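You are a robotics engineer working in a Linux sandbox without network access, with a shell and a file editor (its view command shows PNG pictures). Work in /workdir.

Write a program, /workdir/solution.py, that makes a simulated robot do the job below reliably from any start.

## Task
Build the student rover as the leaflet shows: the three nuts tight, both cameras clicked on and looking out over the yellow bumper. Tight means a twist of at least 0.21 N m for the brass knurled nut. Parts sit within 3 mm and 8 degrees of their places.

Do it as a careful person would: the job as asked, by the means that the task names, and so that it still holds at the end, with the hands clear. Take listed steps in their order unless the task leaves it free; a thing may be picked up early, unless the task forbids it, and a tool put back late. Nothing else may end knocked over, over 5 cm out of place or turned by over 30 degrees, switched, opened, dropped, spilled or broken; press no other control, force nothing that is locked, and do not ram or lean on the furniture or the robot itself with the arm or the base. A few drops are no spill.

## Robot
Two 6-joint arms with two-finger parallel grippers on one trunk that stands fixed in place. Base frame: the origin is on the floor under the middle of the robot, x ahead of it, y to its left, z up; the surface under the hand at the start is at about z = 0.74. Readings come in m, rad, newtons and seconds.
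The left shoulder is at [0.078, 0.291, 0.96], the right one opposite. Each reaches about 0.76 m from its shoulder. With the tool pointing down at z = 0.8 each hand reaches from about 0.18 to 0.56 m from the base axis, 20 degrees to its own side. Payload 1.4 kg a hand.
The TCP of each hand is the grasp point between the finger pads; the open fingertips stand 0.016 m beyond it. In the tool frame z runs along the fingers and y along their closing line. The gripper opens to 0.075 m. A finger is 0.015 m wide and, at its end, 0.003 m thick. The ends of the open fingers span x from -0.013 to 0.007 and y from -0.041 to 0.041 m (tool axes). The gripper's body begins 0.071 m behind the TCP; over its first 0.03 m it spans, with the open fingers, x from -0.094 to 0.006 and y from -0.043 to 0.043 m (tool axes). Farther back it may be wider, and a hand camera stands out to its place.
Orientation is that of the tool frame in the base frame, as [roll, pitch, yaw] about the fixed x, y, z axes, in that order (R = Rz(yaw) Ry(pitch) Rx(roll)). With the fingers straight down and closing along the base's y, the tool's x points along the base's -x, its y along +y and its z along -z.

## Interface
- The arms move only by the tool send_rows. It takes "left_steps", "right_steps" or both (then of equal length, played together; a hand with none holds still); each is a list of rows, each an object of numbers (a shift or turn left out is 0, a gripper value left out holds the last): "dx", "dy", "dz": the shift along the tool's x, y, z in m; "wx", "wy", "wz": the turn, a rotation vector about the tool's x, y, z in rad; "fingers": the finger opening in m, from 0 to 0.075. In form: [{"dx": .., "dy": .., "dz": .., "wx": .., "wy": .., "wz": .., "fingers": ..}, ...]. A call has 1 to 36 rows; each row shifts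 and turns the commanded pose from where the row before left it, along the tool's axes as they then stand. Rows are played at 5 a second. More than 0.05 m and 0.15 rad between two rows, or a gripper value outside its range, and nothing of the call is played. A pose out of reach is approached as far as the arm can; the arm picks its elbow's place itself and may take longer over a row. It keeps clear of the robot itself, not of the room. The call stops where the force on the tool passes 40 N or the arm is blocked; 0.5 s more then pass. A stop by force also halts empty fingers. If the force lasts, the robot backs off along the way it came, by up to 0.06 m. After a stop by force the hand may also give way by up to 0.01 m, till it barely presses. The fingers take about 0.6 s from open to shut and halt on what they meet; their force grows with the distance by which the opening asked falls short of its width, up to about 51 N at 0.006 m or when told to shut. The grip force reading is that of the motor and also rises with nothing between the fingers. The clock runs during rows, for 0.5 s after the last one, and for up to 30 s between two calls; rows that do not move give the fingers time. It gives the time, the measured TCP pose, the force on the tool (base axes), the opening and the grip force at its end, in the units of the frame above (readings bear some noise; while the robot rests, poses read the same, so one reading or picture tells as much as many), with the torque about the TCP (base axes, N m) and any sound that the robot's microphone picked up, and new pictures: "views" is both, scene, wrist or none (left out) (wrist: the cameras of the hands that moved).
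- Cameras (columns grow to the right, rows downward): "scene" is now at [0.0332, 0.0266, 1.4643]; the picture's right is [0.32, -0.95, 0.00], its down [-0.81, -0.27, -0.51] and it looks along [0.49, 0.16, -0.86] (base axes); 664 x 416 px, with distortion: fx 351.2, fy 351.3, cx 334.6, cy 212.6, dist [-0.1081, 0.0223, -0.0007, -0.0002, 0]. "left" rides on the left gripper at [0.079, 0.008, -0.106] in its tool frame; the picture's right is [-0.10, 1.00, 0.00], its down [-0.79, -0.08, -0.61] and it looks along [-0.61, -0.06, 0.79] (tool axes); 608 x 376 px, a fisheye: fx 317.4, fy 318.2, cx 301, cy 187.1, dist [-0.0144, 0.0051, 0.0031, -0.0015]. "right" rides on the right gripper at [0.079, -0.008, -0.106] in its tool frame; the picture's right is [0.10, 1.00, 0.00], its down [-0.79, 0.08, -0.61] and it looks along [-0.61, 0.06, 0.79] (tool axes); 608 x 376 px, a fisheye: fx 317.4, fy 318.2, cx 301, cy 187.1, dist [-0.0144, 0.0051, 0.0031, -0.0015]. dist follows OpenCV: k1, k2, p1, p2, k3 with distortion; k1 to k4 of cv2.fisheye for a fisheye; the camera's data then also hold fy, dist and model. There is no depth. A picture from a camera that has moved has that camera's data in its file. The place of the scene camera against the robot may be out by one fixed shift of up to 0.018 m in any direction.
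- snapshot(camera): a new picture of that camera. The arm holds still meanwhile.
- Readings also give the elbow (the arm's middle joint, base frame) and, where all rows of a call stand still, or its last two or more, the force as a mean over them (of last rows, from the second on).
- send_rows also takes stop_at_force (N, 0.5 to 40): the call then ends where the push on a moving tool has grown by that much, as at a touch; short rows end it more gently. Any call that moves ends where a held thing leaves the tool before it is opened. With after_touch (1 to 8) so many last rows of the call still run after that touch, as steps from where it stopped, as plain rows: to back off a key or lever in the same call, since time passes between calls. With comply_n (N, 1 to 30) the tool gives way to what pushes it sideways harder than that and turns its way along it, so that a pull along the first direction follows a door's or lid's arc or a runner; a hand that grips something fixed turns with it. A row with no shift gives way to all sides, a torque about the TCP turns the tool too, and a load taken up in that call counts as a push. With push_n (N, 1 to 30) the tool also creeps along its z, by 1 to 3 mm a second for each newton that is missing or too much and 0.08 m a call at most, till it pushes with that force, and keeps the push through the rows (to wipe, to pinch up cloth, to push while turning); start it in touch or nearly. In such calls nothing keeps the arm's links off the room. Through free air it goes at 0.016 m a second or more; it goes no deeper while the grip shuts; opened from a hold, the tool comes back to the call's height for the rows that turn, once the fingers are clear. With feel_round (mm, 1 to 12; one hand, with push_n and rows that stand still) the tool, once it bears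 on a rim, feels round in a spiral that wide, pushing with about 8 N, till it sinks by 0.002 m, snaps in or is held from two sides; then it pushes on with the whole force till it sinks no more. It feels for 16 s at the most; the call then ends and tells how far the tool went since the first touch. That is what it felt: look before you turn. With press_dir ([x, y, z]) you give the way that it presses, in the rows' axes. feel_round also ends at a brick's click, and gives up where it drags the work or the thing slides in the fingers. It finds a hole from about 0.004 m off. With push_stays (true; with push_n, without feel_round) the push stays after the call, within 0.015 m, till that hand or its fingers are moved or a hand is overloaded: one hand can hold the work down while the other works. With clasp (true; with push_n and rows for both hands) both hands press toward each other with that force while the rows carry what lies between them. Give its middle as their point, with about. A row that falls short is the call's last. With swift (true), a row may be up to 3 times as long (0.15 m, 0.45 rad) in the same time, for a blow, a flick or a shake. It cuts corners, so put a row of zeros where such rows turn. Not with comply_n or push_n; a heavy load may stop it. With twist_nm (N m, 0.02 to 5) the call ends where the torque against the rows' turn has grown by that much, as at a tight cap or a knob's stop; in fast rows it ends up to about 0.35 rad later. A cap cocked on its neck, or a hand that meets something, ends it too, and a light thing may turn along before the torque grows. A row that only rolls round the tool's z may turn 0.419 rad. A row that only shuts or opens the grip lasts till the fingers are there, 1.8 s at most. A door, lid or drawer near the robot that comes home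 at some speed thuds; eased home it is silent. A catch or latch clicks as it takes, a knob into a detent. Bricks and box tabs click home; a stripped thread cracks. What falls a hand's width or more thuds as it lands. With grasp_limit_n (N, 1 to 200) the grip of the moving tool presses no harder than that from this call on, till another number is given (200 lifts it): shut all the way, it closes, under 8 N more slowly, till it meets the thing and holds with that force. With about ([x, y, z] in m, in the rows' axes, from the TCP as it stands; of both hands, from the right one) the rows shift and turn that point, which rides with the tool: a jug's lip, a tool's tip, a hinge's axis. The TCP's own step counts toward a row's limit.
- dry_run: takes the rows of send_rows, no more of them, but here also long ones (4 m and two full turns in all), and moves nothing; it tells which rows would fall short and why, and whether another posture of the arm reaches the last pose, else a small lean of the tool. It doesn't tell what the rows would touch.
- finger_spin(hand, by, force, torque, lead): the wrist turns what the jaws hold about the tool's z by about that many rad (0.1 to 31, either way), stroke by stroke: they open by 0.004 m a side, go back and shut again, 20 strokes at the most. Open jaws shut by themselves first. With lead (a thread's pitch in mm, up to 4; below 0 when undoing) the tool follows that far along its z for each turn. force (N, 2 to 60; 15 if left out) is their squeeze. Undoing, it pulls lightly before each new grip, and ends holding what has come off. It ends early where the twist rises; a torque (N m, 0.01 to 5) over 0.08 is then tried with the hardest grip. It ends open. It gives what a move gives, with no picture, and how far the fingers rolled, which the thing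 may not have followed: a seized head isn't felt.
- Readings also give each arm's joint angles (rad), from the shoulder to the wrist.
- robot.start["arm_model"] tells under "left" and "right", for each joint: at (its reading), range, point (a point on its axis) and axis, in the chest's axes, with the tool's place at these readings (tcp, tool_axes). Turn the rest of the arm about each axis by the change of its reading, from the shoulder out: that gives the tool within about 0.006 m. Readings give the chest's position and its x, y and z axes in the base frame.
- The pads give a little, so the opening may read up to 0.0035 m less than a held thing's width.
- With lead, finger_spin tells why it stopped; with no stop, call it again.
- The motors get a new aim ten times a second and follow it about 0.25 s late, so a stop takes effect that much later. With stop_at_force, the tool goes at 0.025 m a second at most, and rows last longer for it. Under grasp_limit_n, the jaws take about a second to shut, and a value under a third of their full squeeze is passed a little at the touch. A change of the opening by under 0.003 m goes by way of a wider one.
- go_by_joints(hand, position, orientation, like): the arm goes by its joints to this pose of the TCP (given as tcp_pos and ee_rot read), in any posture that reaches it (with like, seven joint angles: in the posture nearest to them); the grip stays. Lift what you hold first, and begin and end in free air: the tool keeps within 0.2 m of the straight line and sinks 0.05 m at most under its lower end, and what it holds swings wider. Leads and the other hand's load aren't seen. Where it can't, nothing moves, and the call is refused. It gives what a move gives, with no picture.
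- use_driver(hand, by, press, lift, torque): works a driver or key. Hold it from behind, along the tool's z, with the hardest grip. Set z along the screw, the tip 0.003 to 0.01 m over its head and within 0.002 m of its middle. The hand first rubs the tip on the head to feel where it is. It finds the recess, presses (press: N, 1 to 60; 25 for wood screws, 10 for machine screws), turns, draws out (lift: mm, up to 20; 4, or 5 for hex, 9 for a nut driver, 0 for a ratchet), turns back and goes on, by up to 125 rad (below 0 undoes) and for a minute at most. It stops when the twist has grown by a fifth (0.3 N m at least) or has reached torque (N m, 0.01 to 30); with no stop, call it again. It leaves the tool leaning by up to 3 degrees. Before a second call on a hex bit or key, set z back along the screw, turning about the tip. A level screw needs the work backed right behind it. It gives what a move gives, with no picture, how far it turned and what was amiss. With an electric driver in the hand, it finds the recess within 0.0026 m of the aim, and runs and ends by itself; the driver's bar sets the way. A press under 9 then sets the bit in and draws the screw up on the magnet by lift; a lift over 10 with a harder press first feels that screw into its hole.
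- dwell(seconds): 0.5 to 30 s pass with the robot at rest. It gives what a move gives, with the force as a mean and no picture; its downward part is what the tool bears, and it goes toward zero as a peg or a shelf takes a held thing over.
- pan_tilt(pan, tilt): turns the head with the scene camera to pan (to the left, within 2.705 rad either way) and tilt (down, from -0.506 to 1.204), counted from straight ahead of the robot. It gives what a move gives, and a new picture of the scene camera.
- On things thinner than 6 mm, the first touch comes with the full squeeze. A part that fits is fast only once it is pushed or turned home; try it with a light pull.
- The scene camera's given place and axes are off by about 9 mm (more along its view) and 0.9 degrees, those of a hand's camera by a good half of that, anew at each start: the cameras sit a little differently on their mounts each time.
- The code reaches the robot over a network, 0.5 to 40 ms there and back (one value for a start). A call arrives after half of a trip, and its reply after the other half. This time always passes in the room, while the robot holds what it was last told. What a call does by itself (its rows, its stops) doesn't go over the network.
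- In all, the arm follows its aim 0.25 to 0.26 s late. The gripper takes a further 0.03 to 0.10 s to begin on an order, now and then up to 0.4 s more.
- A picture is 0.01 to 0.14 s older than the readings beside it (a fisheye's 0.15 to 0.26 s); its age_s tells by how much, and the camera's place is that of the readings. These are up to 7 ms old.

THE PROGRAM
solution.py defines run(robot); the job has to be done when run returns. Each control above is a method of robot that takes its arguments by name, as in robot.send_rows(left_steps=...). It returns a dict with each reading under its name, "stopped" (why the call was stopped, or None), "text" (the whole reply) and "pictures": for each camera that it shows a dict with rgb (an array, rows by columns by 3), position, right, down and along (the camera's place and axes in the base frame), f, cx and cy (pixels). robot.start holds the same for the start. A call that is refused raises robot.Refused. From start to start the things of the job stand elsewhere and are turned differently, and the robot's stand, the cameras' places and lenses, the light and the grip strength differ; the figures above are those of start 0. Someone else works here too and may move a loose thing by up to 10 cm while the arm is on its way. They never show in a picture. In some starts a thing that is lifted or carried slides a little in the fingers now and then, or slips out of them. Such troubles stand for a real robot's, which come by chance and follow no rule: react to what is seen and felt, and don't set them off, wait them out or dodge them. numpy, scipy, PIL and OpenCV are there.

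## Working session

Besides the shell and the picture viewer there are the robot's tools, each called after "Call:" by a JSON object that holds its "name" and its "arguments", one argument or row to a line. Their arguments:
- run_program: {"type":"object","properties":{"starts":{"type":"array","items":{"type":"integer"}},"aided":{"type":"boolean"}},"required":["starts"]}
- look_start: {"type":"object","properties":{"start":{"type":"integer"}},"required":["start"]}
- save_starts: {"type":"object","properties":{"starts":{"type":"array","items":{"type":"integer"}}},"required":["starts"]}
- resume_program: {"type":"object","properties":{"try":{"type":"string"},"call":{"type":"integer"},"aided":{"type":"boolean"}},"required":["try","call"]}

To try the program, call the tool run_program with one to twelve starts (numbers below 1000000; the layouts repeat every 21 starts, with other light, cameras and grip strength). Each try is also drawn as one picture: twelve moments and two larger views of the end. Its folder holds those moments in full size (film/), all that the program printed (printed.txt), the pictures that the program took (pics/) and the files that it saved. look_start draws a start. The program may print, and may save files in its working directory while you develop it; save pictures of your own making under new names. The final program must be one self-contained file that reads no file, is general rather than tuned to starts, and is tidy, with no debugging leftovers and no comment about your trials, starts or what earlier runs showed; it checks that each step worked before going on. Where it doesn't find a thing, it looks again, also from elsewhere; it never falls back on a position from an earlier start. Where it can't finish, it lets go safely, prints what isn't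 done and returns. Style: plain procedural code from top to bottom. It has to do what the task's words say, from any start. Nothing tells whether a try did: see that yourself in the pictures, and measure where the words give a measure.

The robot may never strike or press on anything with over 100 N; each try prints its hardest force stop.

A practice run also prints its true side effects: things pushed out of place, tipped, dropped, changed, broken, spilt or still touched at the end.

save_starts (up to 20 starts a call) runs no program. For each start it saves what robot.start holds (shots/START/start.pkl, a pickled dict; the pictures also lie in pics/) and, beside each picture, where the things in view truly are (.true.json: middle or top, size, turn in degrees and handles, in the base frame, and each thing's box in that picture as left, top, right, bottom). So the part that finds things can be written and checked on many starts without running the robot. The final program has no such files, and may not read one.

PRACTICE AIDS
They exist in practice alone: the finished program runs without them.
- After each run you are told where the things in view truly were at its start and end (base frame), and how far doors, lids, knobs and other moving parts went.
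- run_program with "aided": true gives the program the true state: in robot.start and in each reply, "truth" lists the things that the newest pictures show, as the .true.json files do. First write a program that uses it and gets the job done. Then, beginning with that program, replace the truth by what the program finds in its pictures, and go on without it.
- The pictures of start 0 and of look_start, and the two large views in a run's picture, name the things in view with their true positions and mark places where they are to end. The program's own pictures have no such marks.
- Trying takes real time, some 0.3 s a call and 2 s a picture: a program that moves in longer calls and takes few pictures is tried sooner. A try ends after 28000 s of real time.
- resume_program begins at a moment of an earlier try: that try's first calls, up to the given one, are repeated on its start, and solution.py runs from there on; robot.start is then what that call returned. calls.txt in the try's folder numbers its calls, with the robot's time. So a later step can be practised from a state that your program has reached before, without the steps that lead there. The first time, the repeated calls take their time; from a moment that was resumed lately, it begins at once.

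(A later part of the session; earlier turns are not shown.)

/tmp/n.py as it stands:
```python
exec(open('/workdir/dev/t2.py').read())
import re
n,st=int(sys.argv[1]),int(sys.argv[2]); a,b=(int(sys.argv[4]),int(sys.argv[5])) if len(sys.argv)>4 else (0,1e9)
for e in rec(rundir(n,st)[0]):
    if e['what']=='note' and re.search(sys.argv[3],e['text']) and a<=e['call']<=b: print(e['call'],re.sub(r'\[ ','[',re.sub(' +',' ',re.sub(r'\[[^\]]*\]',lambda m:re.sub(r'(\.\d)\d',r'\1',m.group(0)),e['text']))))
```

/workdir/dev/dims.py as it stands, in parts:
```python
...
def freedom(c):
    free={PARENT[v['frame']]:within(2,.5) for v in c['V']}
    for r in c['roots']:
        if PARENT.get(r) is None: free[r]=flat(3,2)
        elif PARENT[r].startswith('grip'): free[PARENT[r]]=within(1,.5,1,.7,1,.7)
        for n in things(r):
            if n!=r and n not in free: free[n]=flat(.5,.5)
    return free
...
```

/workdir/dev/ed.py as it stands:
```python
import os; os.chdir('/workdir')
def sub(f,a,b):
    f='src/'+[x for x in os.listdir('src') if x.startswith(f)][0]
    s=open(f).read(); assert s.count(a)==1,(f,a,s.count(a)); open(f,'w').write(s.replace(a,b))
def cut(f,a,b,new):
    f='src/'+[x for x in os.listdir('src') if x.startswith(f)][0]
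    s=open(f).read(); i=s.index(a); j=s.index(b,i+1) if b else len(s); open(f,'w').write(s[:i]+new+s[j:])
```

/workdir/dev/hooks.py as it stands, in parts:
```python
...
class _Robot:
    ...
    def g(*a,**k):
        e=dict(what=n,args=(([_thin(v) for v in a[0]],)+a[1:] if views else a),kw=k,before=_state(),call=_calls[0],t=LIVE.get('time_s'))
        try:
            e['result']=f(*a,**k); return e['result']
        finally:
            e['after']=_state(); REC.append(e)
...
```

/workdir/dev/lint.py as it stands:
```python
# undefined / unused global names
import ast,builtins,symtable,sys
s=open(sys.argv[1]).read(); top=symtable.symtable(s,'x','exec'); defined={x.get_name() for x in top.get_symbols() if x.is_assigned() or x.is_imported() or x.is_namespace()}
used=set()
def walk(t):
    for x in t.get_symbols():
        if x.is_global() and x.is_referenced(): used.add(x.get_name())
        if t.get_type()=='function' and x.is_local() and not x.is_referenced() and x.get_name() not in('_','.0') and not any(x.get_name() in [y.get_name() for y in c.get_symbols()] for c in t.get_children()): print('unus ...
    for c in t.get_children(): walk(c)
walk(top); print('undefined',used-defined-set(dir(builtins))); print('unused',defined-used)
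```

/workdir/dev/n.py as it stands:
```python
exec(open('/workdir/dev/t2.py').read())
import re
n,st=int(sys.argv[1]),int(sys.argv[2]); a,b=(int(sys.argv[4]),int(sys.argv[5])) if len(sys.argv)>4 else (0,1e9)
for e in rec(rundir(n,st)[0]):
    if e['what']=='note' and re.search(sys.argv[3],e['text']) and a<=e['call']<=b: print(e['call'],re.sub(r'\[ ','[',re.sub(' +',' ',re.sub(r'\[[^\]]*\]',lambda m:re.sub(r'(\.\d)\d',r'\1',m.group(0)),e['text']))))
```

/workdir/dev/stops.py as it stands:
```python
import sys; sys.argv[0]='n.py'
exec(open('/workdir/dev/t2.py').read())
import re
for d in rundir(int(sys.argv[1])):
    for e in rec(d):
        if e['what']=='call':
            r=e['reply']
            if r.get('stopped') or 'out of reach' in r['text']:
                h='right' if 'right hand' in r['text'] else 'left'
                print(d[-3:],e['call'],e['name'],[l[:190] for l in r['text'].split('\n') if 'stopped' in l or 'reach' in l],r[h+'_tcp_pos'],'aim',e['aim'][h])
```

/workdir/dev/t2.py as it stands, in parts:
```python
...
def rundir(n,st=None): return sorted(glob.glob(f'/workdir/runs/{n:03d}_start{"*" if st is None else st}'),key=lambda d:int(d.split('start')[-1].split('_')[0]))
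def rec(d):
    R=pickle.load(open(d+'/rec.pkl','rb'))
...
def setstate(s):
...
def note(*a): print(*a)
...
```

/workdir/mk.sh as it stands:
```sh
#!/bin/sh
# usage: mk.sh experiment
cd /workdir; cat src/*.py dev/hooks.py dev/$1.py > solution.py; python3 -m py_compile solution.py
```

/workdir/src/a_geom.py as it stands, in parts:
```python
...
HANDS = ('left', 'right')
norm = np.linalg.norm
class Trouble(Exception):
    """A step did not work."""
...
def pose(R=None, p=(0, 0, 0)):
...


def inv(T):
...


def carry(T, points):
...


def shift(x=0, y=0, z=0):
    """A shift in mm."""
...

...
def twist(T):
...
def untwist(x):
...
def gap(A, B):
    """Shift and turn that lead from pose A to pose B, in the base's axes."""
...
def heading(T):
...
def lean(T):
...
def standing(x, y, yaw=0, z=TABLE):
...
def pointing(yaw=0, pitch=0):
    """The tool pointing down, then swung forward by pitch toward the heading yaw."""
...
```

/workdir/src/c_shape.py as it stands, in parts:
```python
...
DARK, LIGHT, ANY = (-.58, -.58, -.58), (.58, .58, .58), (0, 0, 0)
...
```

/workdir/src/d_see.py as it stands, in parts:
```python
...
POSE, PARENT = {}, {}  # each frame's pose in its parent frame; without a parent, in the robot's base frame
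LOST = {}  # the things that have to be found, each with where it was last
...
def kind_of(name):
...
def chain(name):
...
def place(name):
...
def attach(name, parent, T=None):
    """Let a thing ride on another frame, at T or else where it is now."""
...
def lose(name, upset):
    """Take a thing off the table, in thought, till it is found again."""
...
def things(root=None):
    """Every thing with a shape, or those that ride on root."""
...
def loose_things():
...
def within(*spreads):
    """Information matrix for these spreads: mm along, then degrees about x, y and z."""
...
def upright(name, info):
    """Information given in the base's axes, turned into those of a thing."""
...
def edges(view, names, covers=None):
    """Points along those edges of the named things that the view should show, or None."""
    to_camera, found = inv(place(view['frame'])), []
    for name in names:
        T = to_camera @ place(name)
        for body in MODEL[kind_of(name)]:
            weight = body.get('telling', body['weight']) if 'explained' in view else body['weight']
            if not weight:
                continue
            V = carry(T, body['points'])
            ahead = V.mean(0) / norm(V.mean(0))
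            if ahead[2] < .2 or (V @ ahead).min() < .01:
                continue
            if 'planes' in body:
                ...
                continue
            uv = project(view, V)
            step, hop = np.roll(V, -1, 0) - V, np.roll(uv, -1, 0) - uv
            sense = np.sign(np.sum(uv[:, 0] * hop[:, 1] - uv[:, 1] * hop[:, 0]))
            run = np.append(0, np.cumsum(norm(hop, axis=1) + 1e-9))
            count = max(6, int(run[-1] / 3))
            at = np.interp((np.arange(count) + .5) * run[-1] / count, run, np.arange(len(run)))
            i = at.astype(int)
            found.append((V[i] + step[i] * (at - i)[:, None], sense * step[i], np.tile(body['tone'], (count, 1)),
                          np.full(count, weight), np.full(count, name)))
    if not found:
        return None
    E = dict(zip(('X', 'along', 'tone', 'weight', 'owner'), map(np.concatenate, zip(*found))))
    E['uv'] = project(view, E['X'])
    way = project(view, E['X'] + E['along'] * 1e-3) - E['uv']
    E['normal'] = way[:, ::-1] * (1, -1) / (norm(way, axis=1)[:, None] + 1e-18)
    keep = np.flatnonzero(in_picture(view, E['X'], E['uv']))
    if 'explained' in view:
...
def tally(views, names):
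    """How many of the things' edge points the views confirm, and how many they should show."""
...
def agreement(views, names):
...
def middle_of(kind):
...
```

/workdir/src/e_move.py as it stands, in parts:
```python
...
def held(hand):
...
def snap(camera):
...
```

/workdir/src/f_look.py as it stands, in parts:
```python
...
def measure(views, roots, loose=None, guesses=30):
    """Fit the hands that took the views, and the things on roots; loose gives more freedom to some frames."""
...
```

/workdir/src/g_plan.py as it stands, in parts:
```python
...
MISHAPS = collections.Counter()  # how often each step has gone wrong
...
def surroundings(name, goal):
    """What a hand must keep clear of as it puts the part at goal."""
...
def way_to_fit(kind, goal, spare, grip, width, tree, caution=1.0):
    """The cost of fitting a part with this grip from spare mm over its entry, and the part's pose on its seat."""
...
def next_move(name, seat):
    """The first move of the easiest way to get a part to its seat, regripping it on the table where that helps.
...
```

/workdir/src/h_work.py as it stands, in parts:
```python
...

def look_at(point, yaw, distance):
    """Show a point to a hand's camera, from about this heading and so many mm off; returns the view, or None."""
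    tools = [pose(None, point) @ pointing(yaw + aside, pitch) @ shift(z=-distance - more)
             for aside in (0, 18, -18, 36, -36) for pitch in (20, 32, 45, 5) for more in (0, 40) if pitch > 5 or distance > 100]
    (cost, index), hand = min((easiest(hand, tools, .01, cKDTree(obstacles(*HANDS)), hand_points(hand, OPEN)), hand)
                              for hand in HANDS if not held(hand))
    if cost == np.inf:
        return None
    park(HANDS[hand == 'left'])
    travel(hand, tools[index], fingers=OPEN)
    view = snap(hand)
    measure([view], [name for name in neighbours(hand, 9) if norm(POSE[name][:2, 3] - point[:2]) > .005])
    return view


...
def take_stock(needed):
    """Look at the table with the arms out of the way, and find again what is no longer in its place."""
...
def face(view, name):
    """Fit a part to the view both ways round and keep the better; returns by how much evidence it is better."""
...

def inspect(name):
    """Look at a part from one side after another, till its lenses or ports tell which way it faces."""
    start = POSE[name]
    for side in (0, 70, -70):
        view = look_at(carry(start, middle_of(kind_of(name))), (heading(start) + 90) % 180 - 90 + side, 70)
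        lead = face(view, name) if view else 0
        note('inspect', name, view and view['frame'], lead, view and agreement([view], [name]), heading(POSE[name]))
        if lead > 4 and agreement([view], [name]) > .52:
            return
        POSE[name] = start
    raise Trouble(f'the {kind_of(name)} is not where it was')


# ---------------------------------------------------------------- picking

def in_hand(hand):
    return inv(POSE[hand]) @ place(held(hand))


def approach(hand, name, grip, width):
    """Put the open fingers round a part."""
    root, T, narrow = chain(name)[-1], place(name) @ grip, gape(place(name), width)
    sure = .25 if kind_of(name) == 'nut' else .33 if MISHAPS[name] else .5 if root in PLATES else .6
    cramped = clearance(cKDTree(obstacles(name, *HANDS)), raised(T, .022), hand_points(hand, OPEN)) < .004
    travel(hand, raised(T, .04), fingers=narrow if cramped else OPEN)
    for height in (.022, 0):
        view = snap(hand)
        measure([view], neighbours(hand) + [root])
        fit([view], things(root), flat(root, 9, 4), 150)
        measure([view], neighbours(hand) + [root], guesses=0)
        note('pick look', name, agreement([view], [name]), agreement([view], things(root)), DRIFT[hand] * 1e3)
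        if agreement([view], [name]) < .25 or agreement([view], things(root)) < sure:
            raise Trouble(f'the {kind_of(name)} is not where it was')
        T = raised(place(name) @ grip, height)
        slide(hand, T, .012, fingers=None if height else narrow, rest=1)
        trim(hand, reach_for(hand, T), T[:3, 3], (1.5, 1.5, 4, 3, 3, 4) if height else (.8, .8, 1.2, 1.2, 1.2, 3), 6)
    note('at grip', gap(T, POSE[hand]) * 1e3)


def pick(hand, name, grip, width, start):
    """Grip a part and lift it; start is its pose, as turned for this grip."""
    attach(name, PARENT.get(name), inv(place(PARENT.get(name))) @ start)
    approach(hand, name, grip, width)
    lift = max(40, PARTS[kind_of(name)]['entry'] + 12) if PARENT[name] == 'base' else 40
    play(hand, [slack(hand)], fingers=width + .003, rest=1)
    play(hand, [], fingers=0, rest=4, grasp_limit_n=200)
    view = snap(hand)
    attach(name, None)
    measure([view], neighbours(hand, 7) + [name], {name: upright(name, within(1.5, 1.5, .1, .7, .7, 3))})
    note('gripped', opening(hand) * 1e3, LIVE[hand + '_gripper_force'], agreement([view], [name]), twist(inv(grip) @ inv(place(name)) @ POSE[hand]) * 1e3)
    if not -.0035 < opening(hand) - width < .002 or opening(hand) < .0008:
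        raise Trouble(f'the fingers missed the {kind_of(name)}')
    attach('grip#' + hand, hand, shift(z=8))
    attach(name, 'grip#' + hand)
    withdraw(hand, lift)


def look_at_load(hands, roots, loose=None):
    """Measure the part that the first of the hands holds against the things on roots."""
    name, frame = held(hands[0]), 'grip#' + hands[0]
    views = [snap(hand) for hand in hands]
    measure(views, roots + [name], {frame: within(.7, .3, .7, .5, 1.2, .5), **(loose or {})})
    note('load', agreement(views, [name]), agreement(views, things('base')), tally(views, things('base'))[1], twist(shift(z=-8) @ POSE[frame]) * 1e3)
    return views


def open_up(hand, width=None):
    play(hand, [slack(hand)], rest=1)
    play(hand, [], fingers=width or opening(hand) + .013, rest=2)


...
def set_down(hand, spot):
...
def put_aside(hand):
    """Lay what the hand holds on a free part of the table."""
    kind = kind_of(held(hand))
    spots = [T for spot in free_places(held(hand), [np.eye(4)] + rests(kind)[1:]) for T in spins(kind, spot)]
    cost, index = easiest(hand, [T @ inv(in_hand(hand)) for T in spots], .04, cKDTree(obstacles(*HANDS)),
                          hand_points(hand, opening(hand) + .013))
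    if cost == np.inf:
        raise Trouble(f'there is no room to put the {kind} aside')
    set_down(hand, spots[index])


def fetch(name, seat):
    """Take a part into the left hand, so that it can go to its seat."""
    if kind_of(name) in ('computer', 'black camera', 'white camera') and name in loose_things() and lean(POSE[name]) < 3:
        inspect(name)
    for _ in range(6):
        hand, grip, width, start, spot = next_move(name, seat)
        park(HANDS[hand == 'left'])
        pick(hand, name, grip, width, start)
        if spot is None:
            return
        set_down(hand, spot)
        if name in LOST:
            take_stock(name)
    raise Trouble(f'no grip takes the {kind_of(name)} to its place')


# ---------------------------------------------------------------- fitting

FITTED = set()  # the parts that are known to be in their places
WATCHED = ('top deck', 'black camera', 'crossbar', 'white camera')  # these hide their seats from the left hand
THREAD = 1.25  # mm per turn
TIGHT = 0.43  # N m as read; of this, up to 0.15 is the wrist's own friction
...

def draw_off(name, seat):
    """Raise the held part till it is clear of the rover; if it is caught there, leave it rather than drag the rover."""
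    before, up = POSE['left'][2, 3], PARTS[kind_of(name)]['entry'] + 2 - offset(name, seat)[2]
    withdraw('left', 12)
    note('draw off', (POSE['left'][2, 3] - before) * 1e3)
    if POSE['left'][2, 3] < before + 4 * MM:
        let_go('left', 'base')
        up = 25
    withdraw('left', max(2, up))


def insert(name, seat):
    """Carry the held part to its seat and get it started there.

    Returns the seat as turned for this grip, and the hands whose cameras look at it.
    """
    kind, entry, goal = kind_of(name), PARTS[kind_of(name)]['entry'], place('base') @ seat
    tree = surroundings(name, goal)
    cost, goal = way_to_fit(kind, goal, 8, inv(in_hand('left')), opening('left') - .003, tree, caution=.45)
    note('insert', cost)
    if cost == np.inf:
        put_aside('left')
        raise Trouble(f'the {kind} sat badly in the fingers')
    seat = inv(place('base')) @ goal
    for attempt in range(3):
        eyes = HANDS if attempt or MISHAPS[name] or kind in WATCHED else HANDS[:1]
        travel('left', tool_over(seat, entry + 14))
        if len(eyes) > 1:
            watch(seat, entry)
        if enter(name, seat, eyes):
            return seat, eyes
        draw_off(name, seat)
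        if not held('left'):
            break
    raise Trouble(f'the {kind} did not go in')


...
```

```bash
cd /workdir && python3 - <<'E'
import pickle,numpy as np
np.set_printoptions(suppress=True,precision=1,linewidth=200)
for var in ('rec','grav'):
    D=sum([pickle.load(open(f'/tmp/load_{var}_{h}.pkl','rb')) for h in (0,1)],[])
    for x in D:
        if (np.linalg.norm(x['x'][:3])>2.2 or np.linalg.norm(x['x'][3:])>3) and x['i'] in (1,3): print(var,x['d'],x['call'],x['name'],x['i'],x['n'],x['err'],x['x'],round(x['ag'],2))
E
```

```text
rec 021_start102 377 long post#2 3 1 [-1.  -0.7  0.5] [-1.9 -0.1 -1.1 -0.2 -0.3  0.2] 0.74
rec 021_start102 428 computer 1 1 [0.3 0.7 0.8] [ 1.6 -0.7 -2.1  0.4  1.1  0.4] 0.8
rec 021_start102 439 computer 3 1 [ 0.2  0.3 -0. ] [ 1.6 -0.8 -2.1  0.7  1.2  0.6] 0.81
rec 027_start135 526 computer 1 1 [-1.5  1.   1. ] [ 1.2  0.   1.9 -0.1 -0.2  0.1] 0.83
rec 027_start135 537 computer 3 1 [-1.6  0.5  0.3] [ 1.1  0.   2.  -0.  -0.2  0.1] 0.83
rec 027_start137 221 battery#1 1 1 [-1.3  0.9  0.3] [ 3.4  0.9 12.  -3.7 -7.6  0.9] 0.65
rec 027_start137 232 battery#1 3 1 [-1.6  0.3 -0.1] [ 3.3  0.9 12.3 -3.8 -7.3  0.9] 0.64
rec 027_start139 1387 black camera 3 2 [-1.4 -3.2 -2.3] [-1.9 -0.3  1.6  0.1  0.   0.2] 0.57
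rec 027_start141 124 short post#2 1 1 [ 2.  -1.  -0.5] [ 3.5  0.1  6.5 -0.2 -9.   0.1] 0.72
rec 027_start141 135 short post#2 3 1 [ 1.6 -1.6 -0.9] [ 3.5  0.1  6.5 -0.2 -9.1  0.1] 0.7
rec 027_start141 213 battery#1 1 1 [ 0.4 -0.3  0.4] [ 0.1  0.3  4.6  0.1 -5.9  0.5] 0.54
rec 027_start141 222 battery#1 3 1 [ 0.3 -0.7 -0.1] [ 0.   0.3  4.7  0.3 -5.6  0.5] 0.52
rec 021_start105 249 plywood deck 1 1 [1.2 1.  1. ] [ 0.4 -0.   4.7  0.2 -1.2  0.4] 0.69
rec 021_start105 259 plywood deck 3 1 [ 0.8  0.8 -0.3] [ 0.4 -0.1  4.9  0.3 -1.2  0.5] 0.7
rec 021_start105 1153 crossbar 1 2 [-0.4 -1.6  1.7] [-2.   0.3  4.3  0.  -2.3 -0.1] 0.68
rec 021_start105 1165 crossbar 3 2 [-1.2 -1.5  1.3] [-2.2  0.1  5.   0.4 -2.9  0.1] 0.68
rec 027_start134 540 top deck 1 2 [-0.1 -1.3  0.2] [ 0.5 -0.1  0.5  0.  -3.5 -0.3] 0.69
rec 027_start134 553 top deck 3 2 [-0.2 -1.3 -0.1] [ 0.5 -0.1  0.4 -0.  -3.5 -0.3] 0.69
rec 027_start142 462 computer 1 1 [-0.9 -0.   0.3] [-2.6  0.2  0.5  0.4  0.6  0.4] 0.75
rec 027_start142 473 computer 3 1 [-1.3 -0.7 -0.1] [-3.   0.2  1.   0.6  0.5  0.5] 0.74
grav 021_start102 439 computer 3 1 [ 0.2  0.3 -0.1] [ 1.6 -0.8 -2.   0.5  1.2  0.5] 0.8
grav 027_start135 526 computer 1 1 [-1.5  1.   1. ] [ 1.2  0.   1.9 -0.1 -0.2  0.1] 0.83
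grav 027_start135 537 computer 3 1 [-1.6  0.6  0.4] [ 1.2  0.   2.  -0.1 -0.2  0.1] 0.83
grav 027_start137 221 battery#1 1 1 [-1.3  1.   0.1] [ 3.3  0.9 12.2 -3.6 -7.3  0.9] 0.64
grav 027_start137 232 battery#1 3 1 [-1.6  0.4 -0.2] [ 3.2  0.9 12.3 -3.7 -7.3  1. ] 0.64
grav 027_start141 124 short post#2 1 1 [ 2.  -1.  -0.5] [ 3.5  0.1  6.5 -0.2 -9.   0.1] 0.72
grav 027_start141 135 short post#2 3 1 [ 1.6 -1.6 -0.9] [ 3.5  0.1  6.5 -0.2 -9.   0.1] 0.71
grav 027_start141 213 battery#1 1 1 [ 0.4 -0.6  1.4] [-0.1  0.2  3.6 -0.4 -1.5  0.1] 0.45
grav 027_start141 222 battery#1 3 1 [ 0.2 -0.7  0.2] [-0.3  0.3  4.4 -0.4 -2.6  0.3] 0.51
grav 021_start105 249 plywood deck 1 1 [1.2 1.  0.9] [ 0.4 -0.   4.8  0.2 -1.2  0.4] 0.69
grav 021_start105 259 plywood deck 3 1 [ 0.8  0.8 -0.3] [ 0.4 -0.1  4.9  0.3 -1.2  0.5] 0.7
grav 021_start105 1153 crossbar 1 2 [-0.4 -1.6  1.4] [-2.2  0.2  4.7  0.  -2.3 -0. ] 0.69
grav 021_start105 1165 crossbar 3 2 [-1.2 -1.5  1.3] [-2.2  0.1  5.  -0.  -2.9 -0.2] 0.68
grav 027_start134 540 top deck 1 2 [-0.2 -1.3  0.2] [ 0.4 -0.1  0.5  0.  -3.5 -0.3] 0.69
grav 027_start134 553 top deck 3 2 [-0.3 -1.3 -0.1] [ 0.5 -0.1  0.4 -0.  -3.5 -0.3] 0.69
grav 027_start142 462 computer 1 1 [-0.9 -0.2  0.3] [-2.7  0.2  0.7  0.5  0.5  0.5] 0.75
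grav 027_start142 473 computer 3 1 [-1.3 -0.6 -0.1] [-2.9  0.2  0.9  0.6  0.5  0.5] 0.74
```

```bash
cd /workdir && python3 - <<'E'
exec(open('dev/ed.py').read())
sub('d',"""            found.append((V[i] + step[i] * (at - i)[:, None], sense * step[i], np.tile(body['tone'], (count, 1)),
""","""            over_black = carried and 'planes' in body and body['tone'] == DARK
            found.append((V[i] + step[i] * (at - i)[:, None], sense * step[i],
                          np.tile(ANY if over_black else body['tone'], (count, 1)),
""")
sub('d',"""        T = to_camera @ place(name)
""","""        T, carried = to_camera @ place(name), 'grip' in map(kind_of, chain(name))
""")
cut('h','def look_at_load','def open_up','''def look_at_load(hands, roots):
    """Measure the part that the first of the hands holds against the things on roots.

    The part is expected where it was gripped; if it has slid from there, it is measured again with more freedom.
    """
    name, frame = held(hands[0]), 'grip#' + hands[0]
    views = [snap(hand) for hand in hands]
    for give in (1, 4):
        POSE[frame] = PADS
        info = upright(frame, within(.35, .35, 1.2, 1.2, 1.2, 1.2)) / give ** 2 + within(99, .3, 99, .5, 99, .5)
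        measure(views, roots + [name], {frame: info})
        slip = twist(inv(PADS) @ POSE[frame])
        note('load', give, agreement(views, [name]), agreement(views, things('base')), tally(views, things('base'))[1], slip * 1e3)
        if give == 1 and slip @ info @ slip < 9:
            break
        POSE[name], POSE[frame] = untwist(slip) @ POSE[name], PADS
    return views


''')
sub('h',"attach('grip#' + hand, hand, shift(z=8))","attach('grip#' + hand, hand, PADS)")
sub('h',"""def in_hand(hand):""","""PADS = shift(z=8)  # the middle of the finger pads, about which a held part may turn


def in_hand(hand):""")
sub('h',"""        draw_off(name, seat)
        if not held('left'):
""","""        draw_off(name, seat)
        if held('left') and norm(gap(gripped, in_hand('left'))[:3]) > .007:
            put_aside('left')
        if not held('left'):
""")
sub('h',"""    tree = surroundings(name, goal)
    cost, goal = way_to_fit(kind, goal, 8, inv(in_hand('left')), opening""","""    tree, gripped = surroundings(name, goal), in_hand('left')
    cost, goal = way_to_fit(kind, goal, 8, inv(gripped), opening""")
sub('h',"""        raise Trouble(f'there is no room to put the {kind} aside')
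""","""        raise Trouble(f'there is no room to put the {kind} aside')
    park(HANDS[hand == 'left'])
""")
sub('h',".33 if MISHAPS[name] else",".33 if MISHAPS[name] > 1 else .45 if MISHAPS[name] else")
sub('h',"""< sure:
            raise""","""< sure:
            if root != 'base':
                lose(root, lean(POSE[root]) > 20)
            raise""")
sub('h',"""    note('at grip', gap(T, POSE[hand]) * 1e3)
""","""    note('at grip', gap(T, POSE[hand]) * 1e3)
    if POSE[hand][2, 3] > T[2, 3] + .008:
        raise Trouble(f'the fingers did not get round the {kind_of(name)}')
""")
cut('h','def look_at(','    (cost, index), hand','''def look_at(point, yaw, distance, normal=(0, 0, 1)):
    """Show a hand's camera a face with this normal at point, from about this heading and so many mm off.

    Returns the view, or None.
    """
    tools = [pointing(yaw + aside, pitch) @ shift(z=-distance - more) for aside in (0, 18, -18, 36, -36)
             for pitch in (20, 32, 45, 5) for more in (0, 40) if pitch > 5 or distance > 100]
    eyes = [(T @ POSE['left camera'])[:3, 3] for T in tools]
    tools = [pose(None, point) @ T for T, eye in zip(tools, eyes) if abs(eye @ normal) > .4 * norm(eye)]
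''')
cut('h','def inspect','# -----','''def inspect(name):
    """Look at a part from one side after another; returns whether its lenses or ports told which way it faces."""
    start, looks = POSE[name], []
    for distance, side in itertools.product((70, 150), (0, 45, -45)):
        yaw = (heading(start) + 90) % 180 - 90 + side
        view = len(looks) < 3 and look_at(carry(start, middle_of(kind_of(name))), yaw, distance, start[:3, 0])
        if view:
            lead = face(view, name)
            looks.append(agreement([view], [name]))
            note('inspect', name, view['frame'], lead, looks[-1], heading(POSE[name]))
            if lead > 4 and looks[-1] > .52:
                return True
            POSE[name] = start
    if looks and max(looks) < .52:
        lose(name, False)
        raise Trouble(f'the {kind_of(name)} is not where it was')
    return False


''')
cut('h','def fetch','# -----','''def fetch(name, seat):
    """Take a part into the left hand, so that it can go to its seat."""
    has_front = kind_of(name) in ('computer', 'black camera', 'white camera')
    unsure = has_front and name in loose_things() and lean(POSE[name]) < 3
    for _ in range(6):
        unsure = unsure and not inspect(name)
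        hand, grip, width, start, spot = next_move(name, seat)
        park(HANDS[hand == 'left'])
        pick(hand, name, grip, width, start)
        if unsure:
            put_aside(hand)
        elif spot is None:
            return
        else:
            set_down(hand, spot)
        if name in LOST:
            take_stock(name)
    raise Trouble(f'no grip takes the {kind_of(name)} to its place')


''')
E
cat > /tmp/cov.py <<'E'
exec(open('/workdir/dev/t2.py').read())
R=rec(rundir(27,134)[0]); st=[e for e in R if e['what']=='check' and e['tag']=='put nut#2'][0]['state']; setstate(st)
class Got(Exception): pass
def park(h): pass
def travel(h,T,**k): raise Got(h,T)
name='black camera'
for x,y in [(.27,-.05),(.286,-.045),(.27,.03),(.27,.15),(.27,.3),(.25,0),(.3,-.12),(.35,-.15),(.45,-.2),(.6,-.2),(.55,.45)]:
    row=[]
    for yaw in range(-90,90,30):
        POSE[name]=start=standing(x,y,yaw); r=''
        for distance, side in itertools.product((70, 150), (0, 45, -45)):
            try: look_at(carry(start, middle_of(name)), (heading(start) + 90) % 180 - 90 + side, distance, start[:3, 0]); r+='.'
            except Got as g: r+=g.args[0][0]
        row.append(r)
    print(x,y,*row)
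E
time python3 /tmp/cov.py
```

```text
0.27 -0.05 llllll l.llll l.llll .r.rrl rr.rrr rr.rrr
0.286 -0.045 llllll llllll l.llrl .r.rrl rr.rrr rrrrrr
0.27 0.03 llllll l.llll l.llll .r.lrl rr.rrl rr.rrr
0.27 0.15 llllll l.llll l.llll .r.lrl rr.rrl rr.rrr
0.27 0.3 lllll. l.llll l.llll .r.lll lr.lrl rr.rrl
0.25 0 llllll l.llll ..llll ...lrl .r.rrr rr.rrr
0.3 -0.12 llllll llllll l.llrl .rlrrl rr.rrr rrrrrr
0.35 -0.15 llllll llllll lrllrl rrlrrl rrrrrr rrrrrr
0.45 -0.2 llllll rrllll rrlrrl rrrrrr rrrrrr rrrrrr
0.6 -0.2 rr.ll. rr.rrl rrrrrl rrrrrr rrrrrr rrrrrr
0.55 0.45 ll.ll. lllll. llllll llllll llllll llllll
real	0m9.213s
user	0m9.286s
sys	0m0.088s
```

```bash
cd /workdir && python3 - <<'E'
exec(open('dev/ed.py').read())
cut('h',"    has_front = kind_of","        hand, grip, width, start, spot = next_move",'''    faced = kind_of(name) not in ('computer', 'black camera', 'white camera')
    for _ in range(6):
        stands = name in loose_things() and lean(POSE[name]) < 3
        faced = faced or stands and inspect(name)
''')
sub('h',"        if unsure:\n","        if stands and not faced:\n")
E
python3 dev/stats.py 027 2>&1 | cut -c1-220 | tail -40; python3 dev/stops.py 027 | cut -c1-200 | tail; ./mk.sh x6; python3 dev/lint.py solution.py | tail -2
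```

```text
short post    pick 0.67/0.74 load 0.6/0.634/0.71 base 0.66/0.69/0.76 n 70.5/282 seat 0.38/0.605 dxy 0.782 dz -0.99/0.13 ang 0.451 t 51
battery       pick 0/0.8 load 0.31/0.446/0.63 base 0/0.53/0.63 n 0/610 seat 0.5/0.76 dxy 0.948 dz 0/0.86 ang 0.431 t 68.5
plywood deck  pick 0.67/0.71 load 0.67/0.68/0.71 base 0/0.484/0.63 n 0/9.75 seat 0.67/0.72 dxy 1.09 dz -0.31/0.27 ang 0.326 t 44.6
long post     pick 0.53/0.645 load 0.6/0.66/0.74 base 0.67/0.691/0.75 n 72/330 seat 0.7/0.765 dxy 1.16 dz -2.26/0.74 ang 0.911 t 56.1
computer      pick 0.77/0.835 load 0.66/0.72/0.81 base 0.41/0.6/0.66 n 41/566 seat 0.85/0.875 dxy 1.76 dz -1.97/0.59 ang 0.864 t 85.6
top deck      pick 0.8/0.82 load 0.69/0.704/0.75 base 0.54/0.56/0.59 n 372/450 seat 0.7/0.73 dxy 0.899 dz -0.17/0.11 ang 0.296 t 63.6
nut           pick 0.5/0.61 load 0.38/0.5/0.59 base 0.58/0.64/0.76 n 328/688 t 298
black camera  pick 0.73/0.835 load 0.43/0.504/0.58 base 0.59/0.6/0.62 n 320/1.06e+03 t 65.1
mast          pick 0.58/0.66 load 0.69/0.715/0.785 base 0.59/0.635/0.69 n 193/541 seat 0.72/0.78 dxy 1.21 dz -0.68/0.15 ang 1.57 t 54.1
crossbar      pick 0.15/0.81 load 0.76/0.792/0.84 base 0.56/0.58/0.64 n 812/912 seat 0.77/0.8 dxy 0.896 dz 0.54/0.91 ang 1.02 t 64.8
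white camera  pick 0.64/0.805 load 0.65/0.684/0.79 base 0/0.204/0.68 n 0/1e+03 t 91.3
136 145 send_rows ['stopped in row 10 (left hand): the held thing left the tool; the commanded pose is now the measured one'] [0.4414, 0.1077, 0.9721] aim [-0.15  0.66  1.51  1.05  0.3   1.51]
136 968 send_rows ['stopped in row 7 (left hand): the held thing left the tool; the commanded pose is now the measured one'] [0.3111, 0.0505, 0.7929] aim [-0.77  0.51  1.9   0.54  0.01 -0.03]
undefined {'_t0'}
unused {'restore', 'skin'}
```

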